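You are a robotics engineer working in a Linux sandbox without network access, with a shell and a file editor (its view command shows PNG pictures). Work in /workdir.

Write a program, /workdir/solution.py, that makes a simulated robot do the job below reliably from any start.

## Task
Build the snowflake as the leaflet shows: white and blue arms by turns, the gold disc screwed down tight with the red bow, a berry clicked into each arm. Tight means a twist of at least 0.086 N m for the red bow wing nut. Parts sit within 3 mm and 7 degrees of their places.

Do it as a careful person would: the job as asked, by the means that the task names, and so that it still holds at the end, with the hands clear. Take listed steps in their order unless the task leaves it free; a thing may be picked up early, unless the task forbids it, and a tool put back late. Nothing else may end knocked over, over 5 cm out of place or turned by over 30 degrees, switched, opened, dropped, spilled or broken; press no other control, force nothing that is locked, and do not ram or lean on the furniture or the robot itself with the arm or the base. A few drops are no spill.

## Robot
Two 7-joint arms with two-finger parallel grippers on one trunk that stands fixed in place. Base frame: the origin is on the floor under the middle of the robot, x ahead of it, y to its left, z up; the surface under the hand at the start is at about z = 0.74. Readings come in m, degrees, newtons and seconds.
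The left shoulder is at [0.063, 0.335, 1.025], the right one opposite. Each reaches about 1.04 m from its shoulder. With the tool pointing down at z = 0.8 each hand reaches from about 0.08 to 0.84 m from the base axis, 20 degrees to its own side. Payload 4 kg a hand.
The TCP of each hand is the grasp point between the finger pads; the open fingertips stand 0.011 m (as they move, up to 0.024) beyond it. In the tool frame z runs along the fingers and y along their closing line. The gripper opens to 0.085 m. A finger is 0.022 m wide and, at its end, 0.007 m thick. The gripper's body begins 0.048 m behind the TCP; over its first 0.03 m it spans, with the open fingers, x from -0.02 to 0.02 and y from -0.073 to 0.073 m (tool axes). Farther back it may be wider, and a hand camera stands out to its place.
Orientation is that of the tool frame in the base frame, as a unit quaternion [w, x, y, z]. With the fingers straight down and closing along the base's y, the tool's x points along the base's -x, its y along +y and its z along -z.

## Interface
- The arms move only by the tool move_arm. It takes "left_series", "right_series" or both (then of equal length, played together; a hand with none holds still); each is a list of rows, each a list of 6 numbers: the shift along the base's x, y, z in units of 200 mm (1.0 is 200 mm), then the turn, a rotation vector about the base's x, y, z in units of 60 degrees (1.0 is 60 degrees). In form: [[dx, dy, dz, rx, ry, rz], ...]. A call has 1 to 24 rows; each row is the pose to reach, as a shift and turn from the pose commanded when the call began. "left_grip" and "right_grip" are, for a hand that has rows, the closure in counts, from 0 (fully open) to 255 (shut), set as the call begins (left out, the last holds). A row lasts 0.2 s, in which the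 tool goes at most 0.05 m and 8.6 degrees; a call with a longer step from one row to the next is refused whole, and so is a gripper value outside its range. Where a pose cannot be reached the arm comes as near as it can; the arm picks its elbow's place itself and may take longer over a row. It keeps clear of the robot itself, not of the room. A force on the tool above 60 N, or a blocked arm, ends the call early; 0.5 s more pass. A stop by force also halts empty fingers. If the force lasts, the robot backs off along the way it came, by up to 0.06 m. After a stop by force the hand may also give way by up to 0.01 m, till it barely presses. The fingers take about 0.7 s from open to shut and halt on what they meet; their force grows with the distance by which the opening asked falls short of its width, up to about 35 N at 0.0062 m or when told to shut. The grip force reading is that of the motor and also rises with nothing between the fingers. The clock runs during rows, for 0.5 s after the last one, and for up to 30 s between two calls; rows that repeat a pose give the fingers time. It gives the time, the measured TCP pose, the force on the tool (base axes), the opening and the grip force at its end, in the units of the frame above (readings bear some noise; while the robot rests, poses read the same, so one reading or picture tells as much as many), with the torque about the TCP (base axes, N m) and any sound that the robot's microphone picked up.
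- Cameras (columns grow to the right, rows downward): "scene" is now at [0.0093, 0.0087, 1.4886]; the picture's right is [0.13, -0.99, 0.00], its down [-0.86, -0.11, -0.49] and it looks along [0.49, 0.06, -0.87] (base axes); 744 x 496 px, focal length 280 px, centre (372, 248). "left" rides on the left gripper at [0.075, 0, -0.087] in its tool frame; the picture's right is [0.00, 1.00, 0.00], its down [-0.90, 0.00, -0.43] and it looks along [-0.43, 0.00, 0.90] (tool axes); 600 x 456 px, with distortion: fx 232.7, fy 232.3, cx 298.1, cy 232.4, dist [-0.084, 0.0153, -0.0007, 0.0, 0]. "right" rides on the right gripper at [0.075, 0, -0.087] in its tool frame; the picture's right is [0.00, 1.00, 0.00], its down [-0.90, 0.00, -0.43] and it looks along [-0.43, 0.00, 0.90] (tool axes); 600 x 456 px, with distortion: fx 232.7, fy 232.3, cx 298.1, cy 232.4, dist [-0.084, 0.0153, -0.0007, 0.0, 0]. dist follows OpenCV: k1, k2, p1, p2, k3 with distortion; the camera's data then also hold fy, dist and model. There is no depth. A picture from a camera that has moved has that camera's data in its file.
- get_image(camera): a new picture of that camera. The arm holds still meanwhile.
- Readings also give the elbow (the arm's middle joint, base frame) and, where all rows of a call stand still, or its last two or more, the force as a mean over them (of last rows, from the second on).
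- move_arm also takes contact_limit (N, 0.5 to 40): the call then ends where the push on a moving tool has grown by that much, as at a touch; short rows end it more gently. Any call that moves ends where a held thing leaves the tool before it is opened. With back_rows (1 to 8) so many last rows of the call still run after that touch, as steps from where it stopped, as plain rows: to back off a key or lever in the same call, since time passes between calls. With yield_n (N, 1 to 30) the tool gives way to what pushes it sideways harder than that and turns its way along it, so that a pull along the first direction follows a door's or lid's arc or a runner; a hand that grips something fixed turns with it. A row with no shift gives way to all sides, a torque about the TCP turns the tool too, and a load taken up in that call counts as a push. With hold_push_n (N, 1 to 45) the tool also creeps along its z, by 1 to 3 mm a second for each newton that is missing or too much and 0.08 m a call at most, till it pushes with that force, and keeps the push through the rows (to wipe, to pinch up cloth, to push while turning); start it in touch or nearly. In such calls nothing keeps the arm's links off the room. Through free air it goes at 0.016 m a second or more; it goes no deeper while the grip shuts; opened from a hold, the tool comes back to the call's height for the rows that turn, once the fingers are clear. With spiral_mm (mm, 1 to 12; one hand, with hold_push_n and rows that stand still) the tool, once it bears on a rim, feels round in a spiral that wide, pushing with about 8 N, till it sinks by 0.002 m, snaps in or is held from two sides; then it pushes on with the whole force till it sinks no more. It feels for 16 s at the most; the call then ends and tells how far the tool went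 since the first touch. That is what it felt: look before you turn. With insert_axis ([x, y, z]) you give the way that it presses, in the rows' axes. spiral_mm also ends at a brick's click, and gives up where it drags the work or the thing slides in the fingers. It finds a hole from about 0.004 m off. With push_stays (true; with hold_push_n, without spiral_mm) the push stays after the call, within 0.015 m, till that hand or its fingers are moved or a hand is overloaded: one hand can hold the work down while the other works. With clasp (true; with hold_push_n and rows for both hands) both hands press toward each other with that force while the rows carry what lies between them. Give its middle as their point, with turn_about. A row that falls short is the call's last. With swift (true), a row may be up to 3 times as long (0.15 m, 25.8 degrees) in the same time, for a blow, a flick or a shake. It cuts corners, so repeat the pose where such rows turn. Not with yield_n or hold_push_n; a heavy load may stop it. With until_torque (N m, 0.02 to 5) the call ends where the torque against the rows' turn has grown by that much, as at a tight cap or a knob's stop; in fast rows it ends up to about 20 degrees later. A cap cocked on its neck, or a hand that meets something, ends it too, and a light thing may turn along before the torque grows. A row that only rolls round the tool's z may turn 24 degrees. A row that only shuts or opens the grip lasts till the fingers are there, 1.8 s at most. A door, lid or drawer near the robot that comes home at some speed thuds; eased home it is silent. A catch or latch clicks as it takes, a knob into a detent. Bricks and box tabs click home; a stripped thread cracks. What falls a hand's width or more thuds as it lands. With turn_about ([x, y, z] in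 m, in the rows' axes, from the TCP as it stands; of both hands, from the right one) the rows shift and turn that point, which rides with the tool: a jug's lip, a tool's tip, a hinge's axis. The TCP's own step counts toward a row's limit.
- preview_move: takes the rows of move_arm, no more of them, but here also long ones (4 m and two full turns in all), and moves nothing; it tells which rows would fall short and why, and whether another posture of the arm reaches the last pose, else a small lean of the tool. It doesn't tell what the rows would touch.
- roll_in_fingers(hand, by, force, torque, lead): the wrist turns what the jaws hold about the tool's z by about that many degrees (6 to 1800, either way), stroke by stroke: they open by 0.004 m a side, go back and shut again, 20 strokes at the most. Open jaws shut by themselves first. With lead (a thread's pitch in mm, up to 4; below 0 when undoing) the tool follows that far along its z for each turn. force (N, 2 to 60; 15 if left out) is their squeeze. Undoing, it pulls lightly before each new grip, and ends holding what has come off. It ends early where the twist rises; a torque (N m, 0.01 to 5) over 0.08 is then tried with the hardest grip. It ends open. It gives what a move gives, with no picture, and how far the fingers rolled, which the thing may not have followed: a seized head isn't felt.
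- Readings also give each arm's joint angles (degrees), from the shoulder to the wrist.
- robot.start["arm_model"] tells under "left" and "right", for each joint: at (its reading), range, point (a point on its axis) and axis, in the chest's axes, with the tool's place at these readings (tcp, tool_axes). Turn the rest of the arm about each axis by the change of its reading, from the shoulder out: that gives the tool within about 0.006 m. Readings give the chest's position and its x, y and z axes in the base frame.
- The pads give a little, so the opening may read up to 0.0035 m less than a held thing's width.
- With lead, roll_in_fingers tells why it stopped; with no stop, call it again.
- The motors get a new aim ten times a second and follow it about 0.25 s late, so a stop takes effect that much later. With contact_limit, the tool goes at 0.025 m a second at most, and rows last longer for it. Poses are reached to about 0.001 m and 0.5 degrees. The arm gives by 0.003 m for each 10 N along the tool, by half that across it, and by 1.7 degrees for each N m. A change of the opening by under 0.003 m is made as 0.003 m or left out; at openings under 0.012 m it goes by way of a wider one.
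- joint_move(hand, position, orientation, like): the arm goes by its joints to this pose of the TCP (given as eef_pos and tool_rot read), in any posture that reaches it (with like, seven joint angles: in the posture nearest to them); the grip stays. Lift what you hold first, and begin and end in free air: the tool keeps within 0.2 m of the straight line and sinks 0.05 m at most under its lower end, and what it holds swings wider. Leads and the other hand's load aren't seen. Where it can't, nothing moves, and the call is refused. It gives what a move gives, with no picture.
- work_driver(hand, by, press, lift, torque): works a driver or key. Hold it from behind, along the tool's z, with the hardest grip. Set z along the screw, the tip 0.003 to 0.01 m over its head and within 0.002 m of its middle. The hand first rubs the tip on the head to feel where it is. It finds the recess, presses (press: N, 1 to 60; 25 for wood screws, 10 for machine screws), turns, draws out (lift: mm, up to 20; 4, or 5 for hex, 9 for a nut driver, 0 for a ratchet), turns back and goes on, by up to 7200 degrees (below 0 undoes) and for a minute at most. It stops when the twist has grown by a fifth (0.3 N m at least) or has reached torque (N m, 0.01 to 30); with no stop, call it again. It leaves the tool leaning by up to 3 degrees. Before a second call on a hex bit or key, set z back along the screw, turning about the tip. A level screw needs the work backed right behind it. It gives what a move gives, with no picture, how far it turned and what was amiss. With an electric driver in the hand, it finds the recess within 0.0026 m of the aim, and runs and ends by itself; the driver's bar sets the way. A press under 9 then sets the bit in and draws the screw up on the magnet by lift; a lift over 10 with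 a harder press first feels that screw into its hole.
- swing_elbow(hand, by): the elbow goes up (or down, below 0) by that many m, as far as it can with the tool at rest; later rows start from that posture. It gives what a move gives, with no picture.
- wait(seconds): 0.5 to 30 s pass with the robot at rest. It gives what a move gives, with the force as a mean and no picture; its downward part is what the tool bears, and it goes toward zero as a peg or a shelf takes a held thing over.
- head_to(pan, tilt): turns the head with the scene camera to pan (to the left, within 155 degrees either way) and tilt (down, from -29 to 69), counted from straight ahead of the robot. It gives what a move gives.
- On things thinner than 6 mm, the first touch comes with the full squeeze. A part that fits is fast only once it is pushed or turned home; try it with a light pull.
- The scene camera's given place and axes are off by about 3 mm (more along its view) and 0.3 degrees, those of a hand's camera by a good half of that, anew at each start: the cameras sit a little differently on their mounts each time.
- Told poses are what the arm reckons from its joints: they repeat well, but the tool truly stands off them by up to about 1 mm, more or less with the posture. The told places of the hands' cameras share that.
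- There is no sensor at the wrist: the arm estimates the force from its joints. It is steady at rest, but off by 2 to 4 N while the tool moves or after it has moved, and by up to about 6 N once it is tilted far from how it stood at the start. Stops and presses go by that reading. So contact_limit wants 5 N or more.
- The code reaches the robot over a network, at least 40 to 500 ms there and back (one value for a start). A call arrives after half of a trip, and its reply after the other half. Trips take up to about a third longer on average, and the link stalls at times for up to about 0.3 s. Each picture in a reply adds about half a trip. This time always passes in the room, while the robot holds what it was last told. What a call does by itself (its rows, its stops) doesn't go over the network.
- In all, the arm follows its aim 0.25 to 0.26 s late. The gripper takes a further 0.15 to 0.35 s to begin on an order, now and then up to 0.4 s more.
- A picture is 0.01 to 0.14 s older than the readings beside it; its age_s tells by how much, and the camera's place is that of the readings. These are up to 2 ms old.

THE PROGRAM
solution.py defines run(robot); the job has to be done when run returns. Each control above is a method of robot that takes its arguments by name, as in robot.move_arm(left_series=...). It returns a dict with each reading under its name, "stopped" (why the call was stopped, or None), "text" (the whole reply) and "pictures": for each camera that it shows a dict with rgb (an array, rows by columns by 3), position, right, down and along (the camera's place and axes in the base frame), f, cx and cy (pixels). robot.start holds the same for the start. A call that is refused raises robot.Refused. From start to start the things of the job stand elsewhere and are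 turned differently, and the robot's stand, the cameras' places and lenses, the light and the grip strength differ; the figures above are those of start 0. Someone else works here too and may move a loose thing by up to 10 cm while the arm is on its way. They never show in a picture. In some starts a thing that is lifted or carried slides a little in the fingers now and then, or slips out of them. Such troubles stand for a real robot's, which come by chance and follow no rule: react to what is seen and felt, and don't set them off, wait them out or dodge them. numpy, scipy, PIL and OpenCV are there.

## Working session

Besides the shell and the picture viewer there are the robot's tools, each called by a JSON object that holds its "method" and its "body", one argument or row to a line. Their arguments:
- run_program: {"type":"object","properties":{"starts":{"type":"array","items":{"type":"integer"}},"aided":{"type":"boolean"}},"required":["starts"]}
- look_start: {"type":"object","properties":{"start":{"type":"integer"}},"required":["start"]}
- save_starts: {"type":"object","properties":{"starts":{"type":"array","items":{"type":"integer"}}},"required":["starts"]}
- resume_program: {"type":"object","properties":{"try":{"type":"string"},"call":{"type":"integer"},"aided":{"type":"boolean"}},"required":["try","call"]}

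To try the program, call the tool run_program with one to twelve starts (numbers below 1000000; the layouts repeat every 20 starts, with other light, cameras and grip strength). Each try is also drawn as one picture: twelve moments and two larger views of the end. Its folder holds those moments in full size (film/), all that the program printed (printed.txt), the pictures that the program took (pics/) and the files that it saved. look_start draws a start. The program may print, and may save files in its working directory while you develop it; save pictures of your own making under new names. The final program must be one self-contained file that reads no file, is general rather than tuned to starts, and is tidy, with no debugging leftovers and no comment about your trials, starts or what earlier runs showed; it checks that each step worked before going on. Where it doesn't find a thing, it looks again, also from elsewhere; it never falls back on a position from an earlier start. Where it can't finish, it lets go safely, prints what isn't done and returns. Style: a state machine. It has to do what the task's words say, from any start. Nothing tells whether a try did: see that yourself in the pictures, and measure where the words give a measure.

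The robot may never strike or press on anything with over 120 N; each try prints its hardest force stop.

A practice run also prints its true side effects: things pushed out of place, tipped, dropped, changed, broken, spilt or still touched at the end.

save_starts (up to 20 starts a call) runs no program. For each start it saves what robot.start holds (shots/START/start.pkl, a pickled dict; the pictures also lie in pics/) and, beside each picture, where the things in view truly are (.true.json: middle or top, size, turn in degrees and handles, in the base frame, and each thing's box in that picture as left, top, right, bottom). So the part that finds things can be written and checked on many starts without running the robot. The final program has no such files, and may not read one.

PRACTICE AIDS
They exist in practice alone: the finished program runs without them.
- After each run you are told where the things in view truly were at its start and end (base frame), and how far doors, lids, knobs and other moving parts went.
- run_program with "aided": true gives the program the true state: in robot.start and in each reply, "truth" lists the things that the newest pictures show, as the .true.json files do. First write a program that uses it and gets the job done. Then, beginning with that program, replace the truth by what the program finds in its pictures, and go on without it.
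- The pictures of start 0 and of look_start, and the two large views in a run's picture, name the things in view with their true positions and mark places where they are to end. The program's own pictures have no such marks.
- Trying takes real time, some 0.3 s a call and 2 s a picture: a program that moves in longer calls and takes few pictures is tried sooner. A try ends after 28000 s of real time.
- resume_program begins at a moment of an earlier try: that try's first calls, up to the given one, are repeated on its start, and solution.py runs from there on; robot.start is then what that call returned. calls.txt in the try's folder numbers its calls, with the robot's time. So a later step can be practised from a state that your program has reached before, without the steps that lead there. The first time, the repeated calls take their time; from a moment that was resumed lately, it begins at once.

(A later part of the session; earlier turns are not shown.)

```bash
cd /workdir; cat src/a_base.py src/e_hand.py src/h_pilot.py
```

```text
"""Builds the foam snowflake: six arms into the hub, the gold disc, the red bow, six berries.

Lengths are in metres and angles in degrees. A pose is a 4 x 4 matrix in the base frame.
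"""
from contextlib import suppress
from copy import copy
from dataclasses import dataclass, replace
from enum import Enum
from functools import cached_property, lru_cache, partial
from itertools import product, takewhile

import cv2
import numpy as np
from scipy.ndimage import map_coordinates
from scipy.spatial import ConvexHull
from scipy.spatial.transform import Rotation

MM = 0.001
UP = np.array([0.0, 0.0, 1.0])

# The kit. Heights count from the top of the work board.
TABLE_Z = 0.74
BOARD_THICK = 9 * MM
BOARD_BOX = (-0.14, 0.16, -0.36, 0.36)         # x and y limits, seen from the hub
RACK_BOX = (0.088, 0.112, 0.16, 0.34)
RACK_TOP = 14 * MM
HUB_TOP = 17 * MM
STUD_TOP = 40 * MM
ARM_THICK = 18 * MM
ARM_SPAN = 48.7 * MM                           # across the long branches, where it is gripped
ARM_SEAT = 70.0 * MM                           # from the hub's axis to a seated arm's grip point
ARM_TAIL = -44.2 * MM
ARM_HOLE = 10.8 * MM
DISC_RADIUS = 35.3 * MM
DISC_HEIGHT = 14 * MM
BOSS_WIDTH = 29 * MM
BOW_LENGTH = 42 * MM
BOW_HEIGHT = 14 * MM
THREAD_PITCH = 1 * MM
BALL_RADIUS = 7.6 * MM
STEM_RADIUS = 2.95 * MM
STEM_TIP = 19 * MM                             # from the middle of a berry's ball
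BERRY_SEAT = 7.5 * MM                          # the ball's middle over the face that it sits on
RESTING_DIP = 17.0                             # a lying berry rests level, or with its stem dipped by this
LEAFLET_SIZE = (0.193, 0.42, 0.265)
LEAFLET_LEAN = 0.15                            # how far its top stands behind its foot


# ---------------------------------------------------------------- poses

def unit(v):
    v = np.asarray(v, float)
    return v / (np.linalg.norm(v, axis=-1, keepdims=True) + 1e-12)


def shift(x=0.0, y=0.0, z=0.0):
    pose = np.eye(4)
    pose[:3, 3] = x, y, z
    return pose


def spin(rotvec):
    """The pose of a turn by a rotation vector in degrees."""
    pose = np.eye(4)
    pose[:3, :3] = Rotation.from_rotvec(rotvec, degrees=True).as_matrix()
    return pose


def turn(axis, angle):
    i, j = {"x": (1, 2), "y": (2, 0), "z": (0, 1)}[axis]
    pose = np.eye(4)
    pose[i, i] = pose[j, j] = np.cos(np.radians(angle))
    pose[j, i] = np.sin(np.radians(angle))
    pose[i, j] = -pose[j, i]
    return pose


def placed(pose, position):
    """The same orientation at another position."""
    pose = pose.copy()
    pose[:3, 3] = position
    return pose


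def inverse(pose):
    return np.linalg.inv(pose)


def apply(pose, points):
    return np.asarray(points, float) @ pose[:3, :3].T + pose[:3, 3]


def turn_between(a, b):
    """The rotation vector, in base axes, that takes pose a's orientation to pose b's."""
    return Rotation.from_matrix(b[:3, :3] @ a[:3, :3].T).as_rotvec(degrees=True)


def close_to(a, b, distance, angle):
    return np.linalg.norm((a - b)[:3, 3]) < distance and np.linalg.norm(turn_between(a, b)) < angle


def angle_between(u, v):
    return float(np.degrees(np.arccos(np.clip(unit(u) @ unit(v), -1, 1))))


def turn_onto(u, v):
    """The shortest turn that takes direction u to direction v."""
    return spin(unit(np.cross(u, v)) * angle_between(u, v))


def heading(v):
    return float(np.degrees(np.arctan2(v[1], v[0])))


def wrap(angle, period=360.0):
    return (angle + period / 2) % period - period / 2


def flat(x, y, z, yaw=0.0):
    return shift(x, y, z) @ turn("z", yaw)


def pointing_down(yaw, tilt=0.0):
    """A tool orientation with the camera at the side opposite to the heading yaw.

    A tilt swings the fingertips toward the camera's side, so that the camera goes up.
    """
    return turn("z", yaw) @ turn("y", 180 + tilt)


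def yaw_of(tool):
    return heading(-tool[:3, 0])


def apart(a, b):
    """The level distance between two positions."""
    return float(np.hypot(*(np.asarray(a)[:2] - np.asarray(b)[:2])))


def box(x0, x1, y0, y1, z0, z1):
    return np.array([[x, y, z] for x in (x0, x1) for y in (y0, y1) for z in (z0, z1)], float)


def rectangle(x0, x1, y0, y1):
    return np.array([[x0, y0], [x1, y0], [x1, y1], [x0, y1]])


def ring(radius, z, count=24):
    a = np.arange(count) * 2 * np.pi / count
    return np.c_[radius * np.cos(a), radius * np.sin(a), np.full(count, z)]


def prism(outline, z0, z1):
    outline = np.asarray(outline, float)
    return np.vstack([np.c_[outline, np.full(len(outline), z)] for z in (z0, z1)])


def surface(pieces, spacing):
    """Points that cover the faces of convex pieces."""
    points = []
    for piece in pieces:
        for corners in piece[ConvexHull(piece).simplices]:
            n = int(np.ceil(np.linalg.norm(corners - np.roll(corners, 1, 0), axis=1).max() / spacing))
            i, j = np.nonzero(np.add.outer(np.arange(n + 1), np.arange(n + 1)) <= n)
            points.append(np.c_[i, j, n - i - j] @ corners / n)
    points = np.vstack(list(pieces) + points)
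    return points[np.unique(np.round(points / spacing), axis=0, return_index=True)[1]]


# ---------------------------------------------------------------- the robot

GIVE = 1.2 * MM         # by how much an arm may stay behind its aim for each newton
HOVER = 50 * MM


class Setback(Exception):
    """A step did not work out; the job looks again and retries."""


class Linkage:
    """An arm's kinematics, to choose postures that keep clear of limits and singularities."""
    UPPER_ARM, FOREARM, WRIST = 0.4207, 0.3143, 0.3095

    def __init__(self, model, chest):
        self.limits = np.radians(model["range"])
        self.shoulder = np.array(model["point"][1]) + chest
        rotation, self.signs = np.eye(3), []
        for axis, angle in zip(unit(model["axis"]), model["at"]):
            self.signs.append(np.sign(np.sum(rotation @ axis)))
            rotation = rotation @ spin(-angle * axis)[:3, :3]
        self.stretched = rotation @ np.array(model["tool_axes"]).T      # the tool's axes with all joints at 0

    def posture(self, pose):
        """The joints that reach a pose with the elbow up; None if it is out of reach."""
        wrist = pose[:3, 3] - self.WRIST * pose[:3, 2]
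        reach = wrist - self.shoulder
        cosine = (reach @ reach - self.UPPER_ARM ** 2 - self.FOREARM ** 2) / (2 * self.UPPER_ARM * self.FOREARM)
        if abs(cosine) > 1 or wrist[0] < 0.2:
            return None
        bend, swing = np.arccos(cosine), np.arctan2(reach[1], reach[0])
        lift = (np.arctan2(np.hypot(*reach[:2]), reach[2])
                - np.arctan2(self.FOREARM * np.sin(bend), self.UPPER_ARM + self.FOREARM * cosine))
        forearm = turn("z", np.degrees(swing)) @ turn("y", np.degrees(lift + bend))
        m = forearm[:3, :3].T @ pose[:3, :3] @ self.stretched.T
        twist, nod = np.arctan2(m[1, 2], m[0, 2]), np.arccos(np.clip(m[2, 2], -1, 1))
        return np.array([swing, lift, 0.0, bend, twist, nod, np.arctan2(m[2, 1], -m[2, 0])]) * self.signs

    def strain(self, q):
        """How awkward a posture is: about 0 for an easy one, infinite for one that is not to be used."""
        if q is None:
            return np.inf
        rooms = np.degrees(np.minimum(q - self.limits[:, 0], self.limits[:, 1] - q))
        rooms[3] *= 3
        elbow, wrist = np.degrees(q[3]), abs(np.degrees(q[5]))
        if rooms.min() < 6 or elbow < 20:
            return np.inf
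        return (max(0, 35 - rooms.min()) / 12 + max(0, 45 - elbow) / 12 + max(0, 30 - wrist) / 8
                + max(0, abs(q[4]) - 1.6) ** 2)


def blend(a, b, share, extra_yaw=0.0):
    """A pose on the way from a to b: it swings about the vertical, by extra_yaw more, and tilts."""
    x, y, z, w = Rotation.from_matrix(b[:3, :3] @ a[:3, :3].T).as_quat(canonical=True)
    yaw = np.degrees(2 * np.arctan2(z, w))
    tilt = turn_between(a, turn("z", -yaw) @ b)
    pose = turn("z", (yaw + extra_yaw) * share) @ spin(tilt * share) @ a
    return placed(pose, a[:3, 3] + (b - a)[:3, 3] * share)


def line(a, b, step=0.04, extra_yaw=0.0):
    """The poses of the rows that lead from a to b."""
    swing = 8 * np.linalg.norm(turn_between(a, blend(a, b, 1 / 8, extra_yaw)))
    count = max(1, int(np.ceil(np.linalg.norm((b - a)[:3, 3]) / step)), int(np.ceil(swing / 7.8)))
    return [blend(a, b, (i + 1) / count, extra_yaw) for i in range(count)]


class Hand:
    """One arm with its gripper and camera. aim is the pose that it was last told to hold."""

    def __init__(self, robot, name, readings):
        self.robot, self.name, self.readings = robot, name, readings
        self.side = 1 if name == "left" else -1
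        self.linkage = Linkage(readings["arm_model"][name], np.array(readings["chest position"]))
        self.aim = self.pose
        self.mount = inverse(self.pose) @ View(readings["pictures"][name]).pose
        self.mount_error = np.zeros(3)
        self.load = None
        self.heard = ""

    def reading(self, key):
        return np.array(self.readings[f"{self.name}_{key}"], float)

    @property
    def pose(self):
        pose = shift(*self.reading("eef_pos"))
        pose[:3, :3] = Rotation.from_quat(np.roll(self.reading("tool_rot"), -1)).as_matrix()
        return pose

    @property
    def gap(self):
        return float(self.reading("finger_gap"))

    @property
    def joints(self):
        return np.radians(self.reading("joint angles"))

    @property
    def parking(self):
        return placed(pointing_down(180), [0.36, 0.45 * self.side, 1.0])

    def strain(self, pose):
        """How awkward it is for this arm to hover over a pose and go down to it.

        It stays away from where the other one is parked.
        """
        if min(pose[1, 3] * self.side, apply(pose, [0, 0, -Linkage.WRIST])[1] * self.side) < -0.27:
            return np.inf
        return max(self.linkage.strain(self.linkage.posture(shift(z=z) @ pose)) for z in (0.0, HOVER))

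    def path_strain(self, poses):
        """How awkward the arm gets on its way through these poses; its last joint must not wind up."""
        postures = [self.linkage.posture(pose) for pose in poses]
        rolls = np.unwrap([self.joints[6]] + [q[6] for q in postures if q is not None])
        wound_up = abs(rolls[-1]) > np.pi
        return np.inf if wound_up else 0.3 * min(max(map(self.linkage.strain, postures)), 12.0)

    def easy_yaw(self, position):
        """The yaw of a hand pointing down at which its last joint is in the middle of its range."""
        return 180 + heading(np.asarray(position)[:2] - self.linkage.shoulder[:2])

    def call(self, control, **arguments):
        reply = getattr(self.robot, control)(**arguments)
        self.readings.update(reply)
        self.heard += " ".join(row for row in reply["text"].split("\n") if row.startswith("heard"))
        return reply

    def look(self):
        picture = dict(self.call("get_image", camera=self.name)["pictures"][self.name])
        picture["position"] = picture["position"] - self.pose[:3, :3] @ self.mount_error
        return View(picture, shift(*-self.mount_error) @ self.mount, self.gap)

    def series(self, poses):
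        rows, swing = [], np.zeros(3)
        for pose in poses:
            short = turn_between(self.aim, pose)
            swing = min(short, short - 360 * unit(short), key=lambda way: np.linalg.norm(way - swing))
            rows.append([*(pose - self.aim)[:3, 3] / 0.2, *swing / 60])
        return {f"{self.name}_series": rows}

    def can_follow(self, poses):
        few = [poses[i] for i in np.unique(np.linspace(0, len(poses) - 1, 24).round().astype(int))]
        return f"{self.name} hand would fall short" not in self.robot.preview_move(**self.series(few))

    def follow(self, poses, gap=None, **options):
        """Runs through the poses, one to a row. Returns why it was stopped, or None."""
        grip = {} if gap is None else {f"{self.name}_grip": int(np.clip(round(256 - gap / 0.0851 * 255), 0, 255))}
        while poses:
            count = 1
            while count < min(24, len(poses)) and np.linalg.norm(turn_between(self.aim, poses[count])) < 165:
                count += 1
            batch, poses = poses[:count], poses[count:]
            stopped = self.call("move_arm", **self.series(batch), **grip, **options)["stopped"]
            self.aim, grip = self.pose if stopped else batch[-1], {}
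            if stopped:
                return stopped
        return None

    def travel(self, poses, gap=None):
        """Runs through poses in free air."""
        stopped = self.follow(poses, gap)
        if stopped or not close_to(self.pose, self.aim, 15 * MM, 5):
            raise Setback(f"the {self.name} hand fell short: {stopped or 'its pose was not reached'}")

    def move(self, pose, step=0.015, gap=None):
        self.travel(line(self.aim, pose, step), gap)

    def rise(self, height, gap=None):
        self.move(shift(z=height) @ self.aim, gap=gap)

    def sink(self, depth, force, step=4 * MM):
        """Goes down till it has gone that deep or meets that force. Returns how far it has gone.

        The force is only an estimate, so a touch counts once a second try gets no farther.
        """
        start, goal, before = self.pose[2, 3], shift(z=-depth) @ self.aim, np.inf
        while before - self.pose[2, 3] > 2 * MM:
            before = self.pose[2, 3]
            if not self.follow(line(self.aim, goal, step), contact_limit=force):
                break
        return start - self.pose[2, 3]

    def ease_off(self):
        """Takes the aim back to where the hand is, so that it presses no more."""
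        if not close_to(self.pose, self.aim, 1.5 * MM, 2):
            self.follow(line(self.aim, self.pose, 0.015))

    def push(self, depth, force, step=2.5 * MM):
        """Pushes down step by step to that depth or force, and eases off. A snap ends it; tells if there was one.

        Under load the arm also yields to a side, which would jam a peg, so each step takes that out.
        """
        start, rest = self.pose, self.reading("force")[2]
        self.heard = ""
        for _ in range(int((depth + force * GIVE) / step)):
            x, y, gone = (start - self.pose)[:3, 3]
            if "snap" in self.heard or gone > depth or self.reading("force")[2] - rest > force:
                break
            if self.follow([shift(x, y, -step) @ self.aim]):
                break
        self.ease_off()
        return "snap" in self.heard

    def roll(self, angle, centre, lead=0.0):
        """Turns about the vertical through centre, along a right-hand thread. Returns why it was stopped, or None."""
        upright = np.linalg.norm(self.aim[:2, 2]) < 0.005 and apart(centre, self.aim[:3, 3]) < 0.3 * MM
        count = int(np.ceil(abs(angle) / (20 if upright else 8))) or 1
        return self.follow([flat(*centre + UP * lead * a / 360, a) @ shift(*-centre) @ self.aim
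                            for a in np.arange(1, count + 1) * angle / count])

    def grip(self, gap):
        """Sets the opening and waits till the fingers are there, bear on something or rest. Returns the opening."""
        self.follow([self.aim], gap)
        before = np.inf
        for _ in range(4):
            if min(abs(self.gap - gap), abs(self.gap - before)) < 1 * MM or self.reading("grip_force") > 10:
                break
            before = self.gap
            self.call("wait", seconds=0.5)
        return self.gap

    def settle(self, pose, within=0.6 * MM):
        """Moves to a pose nearby and takes out what the joints' friction leaves of the way."""
        for _ in range(3):
            if close_to(self.pose, pose, within, 0.8):
                return
            swing = spin(turn_between(self.pose, pose))
            self.move(placed(swing @ self.aim, (self.aim + pose - self.pose)[:3, 3]))
            if not close_to(self.aim, self.pose, 1 * MM, 1.0):
                self.aim = self.pose

    def raise_elbow(self, sag):
        """Turns of the hand let the elbow sag to a side; this brings it up if it is out by more than sag."""
        if abs(np.sin(self.joints[1]) * np.sin(self.joints[2])) > np.sin(np.radians(sag)):
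            self.call("swing_elbow", hand=self.name, by=0.3)

    def repose(self):
        """Goes to the parking place by the joints, into the posture with the elbow up.

        A wrist that is bent the wrong way is first swung up through its straight line.
        """
        goal, wrist = self.parking, apply(self.parking, [0, 0, -Linkage.WRIST])
        if self.joints[5] * self.linkage.signs[5] < 0 and close_to(self.aim, goal, 0.01, 2):
            for tilt in (55, 65, 80):
                raised = placed(pointing_down(self.easy_yaw(wrist), tilt), wrist) @ shift(z=Linkage.WRIST)
                self.follow(line(self.aim, raised))
        with suppress(self.robot.Refused):
            reply = self.call("joint_move", hand=self.name, position=goal[:3, 3].tolist(),
                              orientation=np.roll(Rotation.from_matrix(goal[:3, :3]).as_quat(), 1).tolist(),
                              like=np.degrees(self.linkage.posture(goal)).tolist())
            self.aim = self.pose if reply["stopped"] else goal


# ---------------------------------------------------------------- moving through the air

class Pilot:
    """Takes one hand at a time from place to place, over all that is on the table."""
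    MARGIN = 8 * MM
    FLOOR = TABLE_Z + 45 * MM       # higher than any loose part, known or not

    def __init__(self, hands):
        self.hands, self.bench = hands, None

    def go(self, hand, goal, gap=None):
        for other in self.hands:
            if other is not hand:
                self.park(other)
        if not self.fly(hand, goal, gap):
            self.park(hand)
            hand.repose()
            if not self.fly(hand, goal, gap):
                raise Setback(f"the {hand.name} hand has no way to go")

    def park(self, hand):
        if close_to(hand.aim, hand.parking, 0.01, 2) or self.fly(hand, hand.parking, None if hand.load else 0.085):
            return
        hand.follow(line(hand.aim, placed(hand.aim, [min(hand.aim[0, 3], 0.4), hand.aim[1, 3], 0.98])))
        hand.repose()

    def fly(self, hand, goal, gap):
        """Takes the best route that the arm can follow. Returns whether there was one."""
        routes = self.routes(hand, goal, gap)
        for sag in (45, 10):
            hand.raise_elbow(sag)
            for rows in routes:
                if hand.can_follow(rows):
                    hand.travel(rows, gap)
                    return True
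        return False

    def routes(self, hand, goal, gap):
        """Rows that lead up, across at the lowest safe height, and down; the best routes first.

        On a detour the hand goes across upright, and nearer to the robot.
        """
        cloud = hand_cloud(hand.gap, hand.gap if gap is None else gap)
        if hand.load:
            cloud = np.vstack([cloud, apply(hand.load.pose, CLOUDS[hand.load.thing.kind])])
        relief = self.bench.relief(self.MARGIN) if self.bench else Relief(hand.parking[2, 3] - 40 * MM)
        np.maximum(relief.heights, self.FLOOR, out=relief.heights)
        routes = []
        for detour, extra_yaw in product((False, True), (0, -360, 360)):
            def across(start, end, step):
                near, far = (placed(pointing_down(yaw_of(pose)), pose[:3, 3] - [0.08, 0, 0]) if detour else pose
                             for pose in (start, end))
                return line(start, near, step) + line(near, far, step, extra_yaw) + line(far, end, step)

            strain = hand.path_strain(across(hand.aim, goal, 0.08))
            if np.isfinite(strain):
                level = self.MARGIN + max(pose[2, 3] - relief.room(apply(pose, cloud))
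                                          for pose in across(hand.aim, goal, 0.02))
                start, end = (shift(z=max(0.0, level - pose[2, 3])) @ pose for pose in (hand.aim, goal))
                rows = line(hand.aim, start, 0.03) + across(start, end, 0.04) + line(end, goal, 0.025)
                routes.append((strain + 0.02 * len(rows) + 10 * level + 0.4 * detour, rows))
        return [rows for _, rows in sorted(routes, key=lambda route: route[0])]
```

```bash
cd /workdir; cat src/f_bench.py src/i_skills.py; cat x/dbg.py
```

```text
# ---------------------------------------------------------------- what is on the table

COUNTS = {"white": 3, "blue": 3, "disc": 1, "bow": 1, "berry": 6}      # in the leaflet's order
SLOTS = {"white": (0, 2, 4), "blue": (1, 3, 5)}
FASTENED = ("bow", "berry")
NAMES = {"white": "white arm", "blue": "blue arm", "disc": "gold disc", "bow": "red bow", "berry": "berry"}


def levelled(pose, kind, home):
    """A built-in part's pose without what is only the error of a fit: it lies flat, and mostly at its home's height."""
    return flat(*pose[:2, 3], (pose if kind in FASTENED else home)[2, 3], heading(pose[:3, 0]))


class Relief:
    """The heights of everything on the table, seen from above."""
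    CELL = 1.5 * MM
    CORNER = np.array([0.0, -0.9])

    def __init__(self, ground=TABLE_Z):
        self.heights = np.full((800, 1200), ground, np.float32)

    def add(self, pieces, margin=0.0):
        for piece in pieces:
            widened = (piece[:, None, :2] + ring(margin, 0, 8)[:, :2]).reshape(-1, 2)
            hull = cv2.convexHull(np.round((widened - self.CORNER)[:, ::-1] / self.CELL).astype(np.int32))
            left, top, width, height = cv2.boundingRect(hull)
            part = self.heights[max(top, 0):max(top + height, 0), max(left, 0):max(left + width, 0)]
            if part.size:
                layer = cv2.fillConvexPoly(np.zeros_like(part), hull - [max(left, 0), max(top, 0)], piece[:, 2].max())
                np.maximum(part, layer, out=part)
        return self

    def at(self, points):
        cells = np.round((points[..., :2] - self.CORNER) / self.CELL).astype(int)
        return self.heights[cells[..., 0].clip(0, 799), cells[..., 1].clip(0, 1199)]

    def room(self, points):
        """How high the lowest of these points stays over what lies under it."""
        return float((points[..., 2] - self.at(points)).min())


class Bench:
    """The board, the hub and the leaflet, the parts that are built in and those that lie loose."""
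    LAYERS = {"hub": 0, "white": 1, "blue": 1, "disc": 2, "bow": 3, "berry": 3}

    def __init__(self, board, hub, leaflet):
        self.board, self.hub = board, hub
        self.leaflet = None if leaflet is None else inverse(board) @ leaflet
        self.built = {}
        self.loose = []
        self.failed = []        # the plans that did not work out

    def over_rack(self, point):
        x, y, _ = apply(inverse(self.board), point)
        return abs(x - np.mean(RACK_BOX[:2])) < 5 * MM and RACK_BOX[2] < y < RACK_BOX[3]

    def levels(self, point, radius):
        """The heights of the faces within a radius of a point on which a thing may lie."""
        def outside(limits):
            x, y, _ = apply(inverse(self.board), point)
            return max(limits[0] - x, x - limits[1], limits[2] - y, y - limits[3])

        top, from_hub = self.board[2, 3], apart(point, self.hub[:3, 3])
        flake = ARM_SEAT + 48 * MM if self.built else 48 * MM
        faces = [(top - BOARD_THICK, outside(BOARD_BOX) > -radius),
                 (top, outside(BOARD_BOX) < radius and outside(RACK_BOX) > -radius),
                 (top + RACK_TOP, outside(RACK_BOX) < radius),
                 (top + ARM_THICK, from_hub < flake + radius),
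                 (top + ARM_THICK + DISC_HEIGHT, ("disc", 0) in self.built and from_hub < BOSS_WIDTH / 2 + radius)]
        return [height for height, near in faces if near]

    def slot(self, number):
        return self.hub @ turn("z", 60 * number) @ shift(ARM_SEAT, 0, ARM_THICK - HUB_TOP)

    def berry_seats(self):
        return {("berry", number): apply(thing.pose, [ARM_HOLE, 0, BERRY_SEAT])
                for (part, number), thing in self.built.items() if part == "arm"}

    def homes(self, kind):
        """The free places of a kind of part in the snowflake, as poses by their keys."""
        if kind in SLOTS:
            homes = {("arm", number): self.slot(number) for number in SLOTS[kind]}
        elif kind == "berry":
            homes = {("berry", number): shift(*apply(self.slot(number), [ARM_HOLE, 0, BERRY_SEAT]))
                     for number in range(6)}
            homes.update({key: shift(*seat) for key, seat in self.berry_seats().items()})
        else:
            homes = {(kind, 0): self.hub @ shift(z=ARM_THICK - HUB_TOP + DISC_HEIGHT * (kind == "bow"))}
        return {key: pose for key, pose in homes.items() if key not in self.built}

    def adopt(self, thing):
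        """Counts a thing as built in if it stands in a free place whose turn has come. Returns whether it does."""
        for key, home in self.homes(thing.kind).items():
            off = inverse(home) @ thing.pose
            standing = apart(off[:3, 3], [0, 0]) < 3.5 * MM and tilt_of(off) < (3 if thing.kind in SLOTS else 12)
            low = -4 * MM < off[2, 3] < (9 * MM if thing.kind in FASTENED else 2 * MM)
            due = not any(self.wanted(kind) for kind in takewhile(lambda kind: kind != thing.kind, COUNTS))
            if standing and low and due and (thing.kind not in SLOTS or abs(heading(off[:3, 0])) < 6):
                self.built[key] = Thing(thing.kind, levelled(thing.pose, thing.kind, home))
                return True
        return False

    def leaflet_pieces(self):
        """The leaflet; if it was not found, all the room behind the board counts as taken."""
        if self.leaflet is None:
            return [apply(self.board, box(0.21, 0.5, -0.4, 0.4, -BOARD_THICK, LEAFLET_SIZE[2]))]
        return [apply(self.board @ self.leaflet, piece) for piece in LEAFLET.pieces]

    def relief(self, margin, without=None):
        """The heights with every thing widened by a margin, and the leaflet by more."""
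        relief = Relief().add(self.leaflet_pieces(), margin + 15 * MM)
        relief.add([apply(self.board, piece) for piece in BOARD.pieces], margin)
        relief.add([apply(self.hub, piece) for piece in HUB.pieces], margin)
        for thing in self.loose + list(self.built.values()):
            if thing is not without:
                relief.add(thing.pieces, margin)
        return relief

    def hidden(self, view, held=None):
        """The mask of where a picture is not searched: the fingers, the leaflet, what is held or fastened."""
        leaflet = surface([np.vstack(self.leaflet_pieces())], 15 * MM)
        leaflet = leaflet[unit(leaflet - view.eye) @ view.axes[:, 2] > 0.4]
        known = [thing for thing in self.built.values() if thing.kind in FASTENED] + [held] * bool(held)
        return view.fingers | view.cover([leaflet] + [piece for thing in known for piece in thing.pieces], 3)

    def revise(self, thing, views):
        """Measures a loose thing in pictures from different sides."""
        seen = Finder(self, views, [self.hidden(view) for view in views]).again(thing)
        if seen.good(0.5, 0.4):
            thing.pose = seen.pose

    def observe(self, view, held=None):
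        """Brings the loose things up to date with a picture. Returns those that it shows."""
        hidden = self.hidden(view, held)
        found = [new for new in Finder(self, [view], [hidden]).all()
                 if not any(new.same_as(old) for old in self.built.values()) and not self.adopt(new)]
        for old in list(self.loose):
            twin = next((new for new in found if new.same_as(old)), None)
            if twin is None and self.plain_to_see(old, view, hidden):
                self.loose.remove(old)
            elif twin is not None:
                if twin.distance < 1.25 * old.distance or twin.distance < NEAR:
                    old.pose, old.distance = twin.pose, twin.distance
                found[found.index(twin)] = old
        self.loose = found + [old for old in self.loose if old not in found]
        for kind in COUNTS:
            wanted = self.wanted(kind) - bool(held and held.kind == kind)
            for doubtful in sorted(self.of_kind(kind), key=lambda thing: thing.distance)[wanted and wanted + 2:]:
                self.loose.remove(doubtful)
        return [thing for thing in found if thing in self.loose]

    def plain_to_see(self, thing, view, hidden):
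        sight = unit(thing.position - view.eye)
        near_enough = np.linalg.norm(thing.position - view.eye) < max(NEAR, 1.1 * thing.distance)
        in_sight = view.shows(view.project(np.vstack(thing.pieces)), hidden, 12).all()
        return near_enough and sight[2] < -0.7 and in_sight

    def of_kind(self, kind):
        return [thing for thing in self.loose if thing.kind == kind]

    def wanted(self, kind):
        """How many parts of a kind have still to be built in."""
        return COUNTS[kind] - sum(thing.kind == kind for thing in self.built.values())

    def missing(self):
        """The kinds of which a part is neither built in nor known to lie somewhere."""
        return [kind for kind in COUNTS if len(self.of_kind(kind)) < self.wanted(kind)]

    def measure(self, view, kind, pose, slack, held=None):
        """Fits a part of the snowflake, leaving out what lies over it."""
        above = [thing for thing in self.built.values() if self.LAYERS[thing.kind] > self.LAYERS[kind]]
        hidden = view.fingers | view.cover([piece for thing in above + [held] if thing for piece in thing.pieces])
        shape = SHAPES.get(kind) or (HUB.rim() if len(self.built) > 3 else HUB)
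        return fit([view], AnyColour(shape) if kind == "disc" else shape, pose, slack, hidden=[hidden])

    def update_hub(self, view, held=None):
        """The hub has some play on the board."""
        hub = self.measure(view, "hub", self.hub, (1.5, 1.5, 0.1, 0.1, 0.1, 2), held)
        if hub.good(0.6, 0.2):
            self.hub = flat(*hub.pose[:2, 3], self.hub[2, 3], heading(hub.pose[:3, 0]))


# ---------------------------------------------------------------- handling the parts

HALF_TURN = 180.0


@dataclass
class Load:
    thing: Thing
    grasp: Grasp
    pose: np.ndarray        # in the tool frame
    misses: int = 0


@dataclass
class Fitting:
    """How a kind of part is brought over its place."""
    anchor: tuple           # the point that has to meet its counterpart
    lift: float             # the height over its seat at which it hangs free
    within: float           # how near it has to come
    askew: float            # by how many degrees it may be off
    slack: tuple            # how far it may have slid in the fingers, with z along the line of sight


ARM_FITTING = Fitting((-35 * MM, 0, -ARM_THICK), 19.5 * MM, 0.6 * MM, 1.2, (3, 2, 3, 3, 5, 3))
FITTINGS = {"white": ARM_FITTING, "blue": ARM_FITTING,
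            "disc": Fitting((0, 0, 0), 24.5 * MM, 0.6 * MM, 2.0, (2, 1, 0.3, 0.5, 2, 0.01)),
            "bow": Fitting((0, 0, 0), 10.5 * MM, 0.4 * MM, 3.5, (2, 1, 0.1, 0.3, 1, 0.3)),
            "berry": Fitting((0, 0, -STEM_TIP), 14 * MM, 0.5 * MM, 3.0, (2, 1, 0.05, 2, 1, 0.5))}


def held_thing(hand, view, pixels=1.6, way=UP):
    """The thing in the hand. Its pose there is revised if the picture shows it off by more than these pixels.

    Only an arm is large enough to show how far away it is; the others are taken to have slid along way.
    """
    load, kind = hand.load, hand.load.thing.kind
    if not load.grasp.widths[0] < hand.gap < load.grasp.widths[1]:
        raise Setback(f"the {NAMES[kind]} is not in the fingers")
    shape = ArmShape(ARMS[kind].mix, hand.gap / load.grasp.span) if kind in SLOTS else AnyColour(SHAPES[kind])
    sight = turn_onto(UP, (load.pose - hand.mount)[:3, 3] * [1, 0, 1])
    near, expected, slack = view.within(view.tool @ sight), inverse(sight) @ load.pose, FITTINGS[kind].slack
    options = dict(slack=slack, hidden=[view.fingers * (kind == "disc")], reaches=(3, 2, 1.5))
    seen = fit([near], shape, expected, **options)
    if not seen.good(0.7):
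        slid = [placed(turn("y", angle * slack[4]) @ expected, expected[:3, 3] + [x * MM, 0, 0])
                for x, angle in product((-4, -2, 0, 2, 4, 6), (-2, 0, 2))]
        other = best_fit([near], shape, slid, **options)
        seen = other if other.match > seen.match + 0.15 else seen
    moved = near.project(apply(seen.pose, CLOUDS[kind])) - near.project(apply(expected, CLOUDS[kind]))
    if seen.good(0.55) and (kind in SLOTS or np.linalg.norm(moved, axis=1).max() > pixels):
        across, _, along = way @ (view.tool @ sight)[:3, :3]
        slide = 0.0 if kind in SLOTS else (seen.pose - expected)[0, 3]
        deeper = (slide - np.clip(slide, -0.5 * MM, 0.5 * MM)) * along / np.copysign(max(abs(across), 0.35), across)
        load.pose = sight @ shift(z=deeper) @ seen.pose
    elif kind in SLOTS and not seen.good(0.3):
        raise Setback(f"the {NAMES[kind]} is not to be seen in the fingers")
    return Thing(kind, view.tool @ load.pose)


class Skills:
    """Picking parts up, laying them down and building them in."""

    def __init__(self, bench, pilot):
        self.bench, self.pilot = bench, pilot

    def pick(self, plan):
        hand, thing, grasp = plan.hand, plan.thing, plan.grasp
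        self.pilot.go(hand, shift(z=28 * MM) @ grasp.tool, grasp.opening)
        hand.settle(shift(z=28 * MM) @ grasp.tool, 1 * MM)
        if hand.sink(28 * MM, 6) < 25 * MM:
            raise Setback(f"the fingers met something on the way to the {NAMES[thing.kind]}")
        shape = AnyColour(DISC) if thing.kind == "disc" else SHAPES[thing.kind]
        seen = fit([hand.look()], shape, thing.pose, (2, 2, 0.3, 1, 1, 0.01 if thing.kind == "disc" else 4))
        if seen.matches[0] < 0.33 or seen.seen < 0.2:
            raise Setback(f"the {NAMES[thing.kind]} is not between the fingers")
        tool = placed(grasp.tool, grasp.tool[:3, 3] + (seen.pose - thing.pose)[:3, 3] * [1, 1, 0])
        hand.settle(shift(z=max(0.0, hand.pose[2, 3] - tool[2, 3])) @ tool, 1 * MM)
        for gap in grasp.squeezes:
            hand.grip(gap)
        in_tool = inverse(hand.pose) @ seen.pose
        in_tool[1, 3] = (inverse(grasp.tool) @ thing.pose)[1, 3]
        if not grasp.widths[0] < hand.gap < grasp.widths[1]:
            raise Setback(f"the fingers did not close on the {NAMES[thing.kind]}")
        self.bench.loose.remove(thing)
        hand.load = Load(thing, grasp, in_tool)
        if thing.kind in FASTENED:
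            held_thing(hand, hand.look(), 0.0, way=np.cross(UP, tool[:3, 1]))
        hand.rise(HOVER)
        held_thing(hand, hand.look(), 0.0)

    def release(self, hand, height=HOVER):
        """Opens the fingers and lifts them clear."""
        opening, hand.load = hand.load.grasp.opening, None
        hand.ease_off()
        hand.grip(opening)
        hand.rise(height)

    def lay(self, hand, place):
        thing = hand.load.thing
        self.pilot.go(hand, shift(z=25 * MM) @ place @ inverse(hand.load.pose))
        pose = held_thing(hand, hand.look()).pose
        hand.sink(pose[2, 3] - place[2, 3] + 3 * MM, 5)
        thing.pose, thing.distance = hand.pose @ hand.load.pose, np.inf
        thing.layings += 1
        self.bench.loose.append(thing)
        self.release(hand)
        self.bench.observe(hand.look())

    def seat(self, view, key, held=None):
        """The pose in which a part is to sit, measured from the part that takes it."""
        bench = self.bench
        if key[0] in ("arm", "disc"):
            bench.update_hub(view, held)
            return bench.slot(key[1]) if key[0] == "arm" else bench.hub @ shift(z=ARM_THICK - HUB_TOP)
        if key[0] == "bow":
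            base, slack, offset = bench.built["disc", 0], (2, 2, 0.1, 0.1, 0.1, 0.01), (0, 0, DISC_HEIGHT)
        else:
            base, slack, offset = bench.built["arm", key[1]], (2, 2, 0.7, 1, 1.5, 3), (ARM_HOLE, 0, BERRY_SEAT)
        seen = bench.measure(view, base.kind, base.pose, slack, held)
        if not seen.good(0.5, 0.2):
            return shift(*apply(base.pose, offset))
        base.pose = levelled(seen.pose, base.kind, base.pose)
        return shift(*apply(seen.pose, offset))

    def bring(self, hand, key, place):
        """Brings the held part right over its seat, going by pictures that show both.

        After a miss it aims a little to the front or the back, where the pictures are the least sure.
        """
        kind = hand.load.thing.kind
        fitting = FITTINGS[kind]
        self.pilot.go(hand, shift(z=fitting.lift + 10 * MM) @ place @ inverse(hand.load.pose))
        aside = unit(hand.aim[:3, 0] * [1, 1, 0]) * (0, 1, -1)[hand.load.misses % 3] * MM
        for attempt in range(8):
            view = hand.look()
            held = held_thing(hand, view)
            seat = self.seat(view, key, held)
            swing = spin(turn_between(held.pose, seat)) if kind in SLOTS else turn_onto(held.pose[:3, 2], UP)
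            askew = not close_to(swing, np.eye(4), MM, fitting.askew * (1 + attempt / 4))
            anchor, target = apply(held.pose, fitting.anchor), apply(seat, fitting.anchor) + UP * fitting.lift + aside
            over = apart(anchor, target) < fitting.within * (1 + attempt / 6) and abs(anchor - target)[2] < 1.2 * MM
            if over and not askew:
                return
            tool = shift(*target) @ (swing if askew else np.eye(4)) @ shift(*-anchor) @ hand.aim
            if askew and self.bench.relief(0.0).room(apply(tool, hand_cloud(hand.gap))) < 5 * MM:
                raise Setback(f"the {NAMES[kind]} has turned too far in the fingers")
            hand.move(tool)
        raise Setback(f"the {NAMES[kind]} does not come to rest over its place")

    def sight(self, view, kind, key):
        """A part of the snowflake as a picture shows it, and its seat; the part is None if it is not there."""
        seat = self.seat(view, key, self.bench.built.get(key))
        if kind == "bow":
            starts = [seat @ flat(0, 0, z * MM, yaw) for yaw in range(0, 180, 20) for z in (0, 5)]
            seen = best_fit([view], BOW, starts, (0.3, 0.3, 3, 1, 1, 20))
        elif kind == "berry":
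            seen = standing_berry([view], seat[:3, 3])
        else:
            seen = self.bench.measure(view, kind, seat, (2, 2, 2, 3, 3, 4 if kind in SLOTS else 0.01))
        return seen.pose if seen.good(0.5, 0.25) else None, seat

    def seated(self, hand, kind, key):
        """Looks at a part in the snowflake and notes where it is. Returns its pose as seen from its seat."""
        pose, seat = self.sight(hand.look(), kind, key)
        if pose is None:
            self.bench.built.pop(key, None)
            raise Setback(f"the {NAMES[kind]} is not to be seen in its place")
        self.bench.built.setdefault(key, Thing(kind, pose)).pose = levelled(pose, kind, seat)
        return inverse(seat) @ pose

    def press(self, hand, point, depth, force):
        """Presses on a point with the shut fingertips."""
        over = placed(pointing_down(hand.easy_yaw(point)), point + UP * (fingertip(0) + 5 * MM))
        self.pilot.go(hand, over, 0.0)
        hand.settle(over)
        hand.rise(-2 * MM)
        hand.push(3 * MM + depth, force)
        hand.rise(HOVER)
        hand.grip(50 * MM)

    def build_arm(self, hand, key, place):
        kind = hand.load.thing.kind
        self.bring(hand, key, place)
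        if hand.sink(ARM_FITTING.lift, 7) < ARM_FITTING.lift - 6 * MM:
            raise Setback("the arm does not go into its slot")
        self.release(hand)
        for presses_left in (2, 1, 0):
            off = self.seated(hand, kind, key)
            in_slot, tail = apart(off[:3, 3], [0, 0]) < 3 * MM, apply(off, [-30 * MM, 0, 0])
            if in_slot and tail[2] < 1.5 * MM and tilt_of(off) < 3:
                return
            if in_slot and presses_left:
                self.press(hand, apply(self.bench.slot(key[1]), tail), tail[2] + 2 * MM, 6)
        del self.bench.built[key]
        raise Setback("the arm does not sit in its slot")

    def build_disc(self, hand, key, place):
        self.bring(hand, key, place)
        lift = FITTINGS["disc"].lift
        if hand.sink(lift + 2 * MM, 7) < lift - 4 * MM:
            raise Setback("the disc does not go down over the stud")
        self.release(hand)
        if not close_to(self.seated(hand, "disc", key), np.eye(4), 4 * MM, 6):
            del self.bench.built[key]
            raise Setback("the disc does not sit on the stud")

    def build_bow(self, hand, key, place):
        """Sets the bow on the stud and starts its thread."""
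        easy, lift = hand.easy_yaw(place[:3, 3]), FITTINGS["bow"].lift
        self.bring(hand, key, place @ turn("z", easy + 120 - yaw_of(place @ inverse(hand.load.pose))))
        if not 1.5 * MM < hand.sink(lift, 6, 3 * MM) < lift - 1 * MM:
            raise Setback("the bow does not meet the stud")
        hand.roll(-210, apply(hand.pose, hand.load.pose[:3, 3]), THREAD_PITCH)
        self.release(hand, 20 * MM)
        self.seated(hand, "bow", key)

    def build_berry(self, hand, key, place):
        """Sets the stem into the hole and pushes the berry home, as far as the fingers have room."""
        self.bring(hand, key, place)
        gone = hand.sink(10 * MM, 6, 2 * MM)
        if gone < 6.3 * MM:
            raise Setback("the berry's stem does not find the hole")
        room = self.bench.relief(1.5 * MM).room(apply(hand.pose, hand_cloud(hand.gap)))
        snapped = hand.push(min(FITTINGS["berry"].lift + 2 * MM - gone, room), 22)
        self.release(hand)
        if snapped:
            home = self.seated(hand, "berry", key)[2, 3] < 2.5 * MM
            self.bench.built[key].fast = home
        else:
            self.bench.observe(hand.look())

    def fasten_bow(self, hand, key):
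        """Screws the bow down by half turns, till it twists out of line with the fingers.

        Held by the wings' ends with 20 N, that takes some 0.3 N m: well over what counts as tight.
        """
        bow = self.bench.built[key]
        centre = apply(self.bench.built["disc", 0].pose, [0, 0, DISC_HEIGHT + 27 * MM])
        easy = hand.easy_yaw(centre)
        self.pilot.go(hand, placed(pointing_down(easy + 60), centre + UP * 25 * MM), 53 * MM)
        self.seated(hand, "bow", key)
        for _ in range(22):
            yaw = easy + 60 + wrap(heading(bow.pose[:3, 0]) + 30 - easy, HALF_TURN)
            hand.roll(yaw - easy - wrap(yaw_of(hand.aim) - easy), centre)
            hand.settle(placed(pointing_down(yaw), centre))
            hand.aim = placed(pointing_down(yaw), centre)
            width = hand.grip(39 * MM)
            if abs(width - BOW_LENGTH) > 1.5 * MM:
                raise Setback("the fingers did not close on the bow's wings")
            for _ in np.arange(yaw, easy - 70, -30):
                if hand.roll(-30, centre, THREAD_PITCH) or abs(hand.gap - width) > 0.5 * MM:
                    break
            hand.grip(53 * MM)
            height = self.seated(hand, "bow", key)[2, 3]
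            if abs(wrap(heading(bow.pose[:3, 0]) + 90 - yaw_of(hand.aim), HALF_TURN)) > 12:
                hand.rise(30 * MM)
                bow.fast = height < 2.5 * MM
                return

    def fasten_berry(self, hand, key):
        """Presses on a berry that stands in its hole, till it clicks or bears the whole force at its seat."""
        berry = self.bench.built[key]
        over = berry.position + UP * (HOVER + 20 * MM)
        self.pilot.go(hand, placed(pointing_down(hand.easy_yaw(over)), over), 50 * MM)
        height = self.seated(hand, "berry", key)[2, 3]
        self.press(hand, berry.position + UP * BALL_RADIUS, max(height, 0.0) + 3 * MM, 30)
        berry.fast = self.seated(hand, "berry", key)[2, 3] < 2 * MM




# ---- development wrapper
import pickle, time, traceback, sys, warnings; warnings.simplefilter('ignore')
np.set_printoptions(precision=3, suppress=True, linewidth=200)
_log=open('log.txt','w'); _S={'job':None,'n':0,'views':[]}
def desc(P): return '%s ypr%s'%((P[:3,3]*1000).round(1),Rotation.from_matrix(P[:3,:3]).as_euler('ZYX',degrees=True).round(1))
def L(*a):
    j=_S['job']; print('%6.1f'%(j.hands[0].readings['clock'] if j else 0),*a,file=_log,flush=True)
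def wrap_(cls,name,after=None,before=None):
    f=getattr(cls,name) if cls else globals()[name]
    def g(*a,**k):
        if before: before(*a,**k)
        r=f(*a,**k)
        if after: after(r,*a,**k)
        return r
    if cls: setattr(cls,name,g)
    else: globals()[name]=g
def pdesc(p): return 'none' if not p.thing else f"{p.thing.kind} {desc(p.thing.pose)} d{p.thing.distance:.2f} {p.hand.name} cost {p.cost:.1f} g{p.grasp.cost:.1f} key {p.key} tool {desc(p.grasp.tool)} place {desc(p.place)}"
def _look(v,h):
    _S['views'].append(dict({k:x for k,x in v.__dict__.items() if k not in('rgb','channels','fingers')},name=h.name,gap=h.gap,call=_S['n']))
    L('  look',len(_S['views'])-1,'call',_S['n'],h.name,desc(v.tool),'gap',h.gap)
wrap_(Hand,'look',_look)
def _state(n):
    def b(j): _S['job']=j; L(n.upper(),'call',_S['n'],'cpu %.0f'%time.process_time())
    return b
for st in State:
    if st.name!='DONE': wrap_(Job,st.name.lower(),before=_state(st.name))
wrap_(None,'next_move',lambda r,*a:L('  plan',pdesc(r)))
wrap_(None,'held_thing',lambda r,h,v,*a,**k:L('   held',desc(inverse(v.tool)@r.pose),'m %.2f'%_S['fit'].match,np.round(_S['fit'].matches,2)))
def _fit(r,*a,**k): _S['fit']=r
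wrap_(None,'fit',_fit); wrap_(None,'best_fit',_fit)
wrap_(Skills,'seat',lambda r,s,v,key,*a:L('   seat',key,desc(r),'m %.2f seen %.2f'%(_S['fit'].match,_S['fit'].seen)))
wrap_(Hand,'sink',lambda r,h,d,f,*a:L('   sink %.1f of %.1f'%(r*1e3,d*1e3),h.reading('force'),h.readings['stopped'],h.heard))
wrap_(Hand,'push',lambda r,h,d,f:L('   push %.1f %d N'%(d*1e3,f),r,desc(h.pose),'peak',_S.get('peak')),lambda h,*a:_S.update(peak=[]))
wrap_(Bench,'revise',lambda r,b,t,v:L('   revised',t.kind,desc(t.pose),'t%.0f'%tilt_of(t.pose),'m %.2f'%_S['again'].match,np.round(_S['again'].matches,2)))
wrap_(Finder,'again',lambda r,*a:_S.update(again=r))
wrap_(Hand,'follow',lambda r,h,*a,**k:_S.get('peak',[]).append(round(float(h.reading('force')[2]))))
wrap_(Hand,'can_follow',lambda r,h,p:r or L('   cannot follow',h.name,np.degrees(h.joints).round(),desc(p[-1]),_S['last']['text'][:150]))
wrap_(Skills,'sight',lambda r,s,v,kind,key:L('   sight',key,None if r[0] is None else desc(inverse(r[1])@r[0]),'m %.2f seen %.2f'%(_S['fit'].match,_S['fit'].seen)))
wrap_(Bench,'adopt',lambda r,b,t:r and L('   ADOPT',t.kind,desc(t.pose)))
wrap_(None,'standing_berry',_fit)
wrap_(Hand,'grip',lambda r,h,g:L('   grip %.1f -> %.1f'%(g*1e3,r*1e3),h.reading('grip_force')))
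wrap_(Hand,'repose',lambda r,h:L('   repose',h.name,np.degrees(h.joints).round()))
wrap_(Pilot,'fly',lambda r,p,h,g,*a,**k:L('   flew',h.name,desc(h.pose),np.degrees(h.joints).round()))
wrap_(Bench,'observe',lambda r,b,*a:L('   saw',' '.join(f"{t.kind[:3]}{(t.position*1e3).round().astype(int).tolist()}t{tilt_of(t.pose):.0f}" for t in r),'missing',b.missing()))
class Counting:
    def __init__(s,r): s.r=r; s.start=r.start; s.Refused=r.Refused
    def __getattr__(s,n):
        def f(**k):
            _S['n']+=1
            _S['last']=r=getattr(s.r,n)(**k)
            if n=='swing_elbow': L('   swing')
            return r
        return f
_print=print
def print(*a,**k):
    if 'file' not in k: L('**',*a); a=('%.0f'%_S['job'].hands[0].readings['clock'],)+tuple(str(x)[:110] for x in a)
    _print(*a,**k)
def run(robot):
    try: Job(Counting(robot)).run()
    except Exception: L(traceback.format_exc()); _print(traceback.format_exc()[-900:])
    b=_S['job'].bench; _print('cpu %.0f'%time.process_time()); pickle.dump((b.board,b.leaflet),open('bench.pkl','wb'))
    pickle.dump(_S['views'],open('views.pkl','wb'))
```

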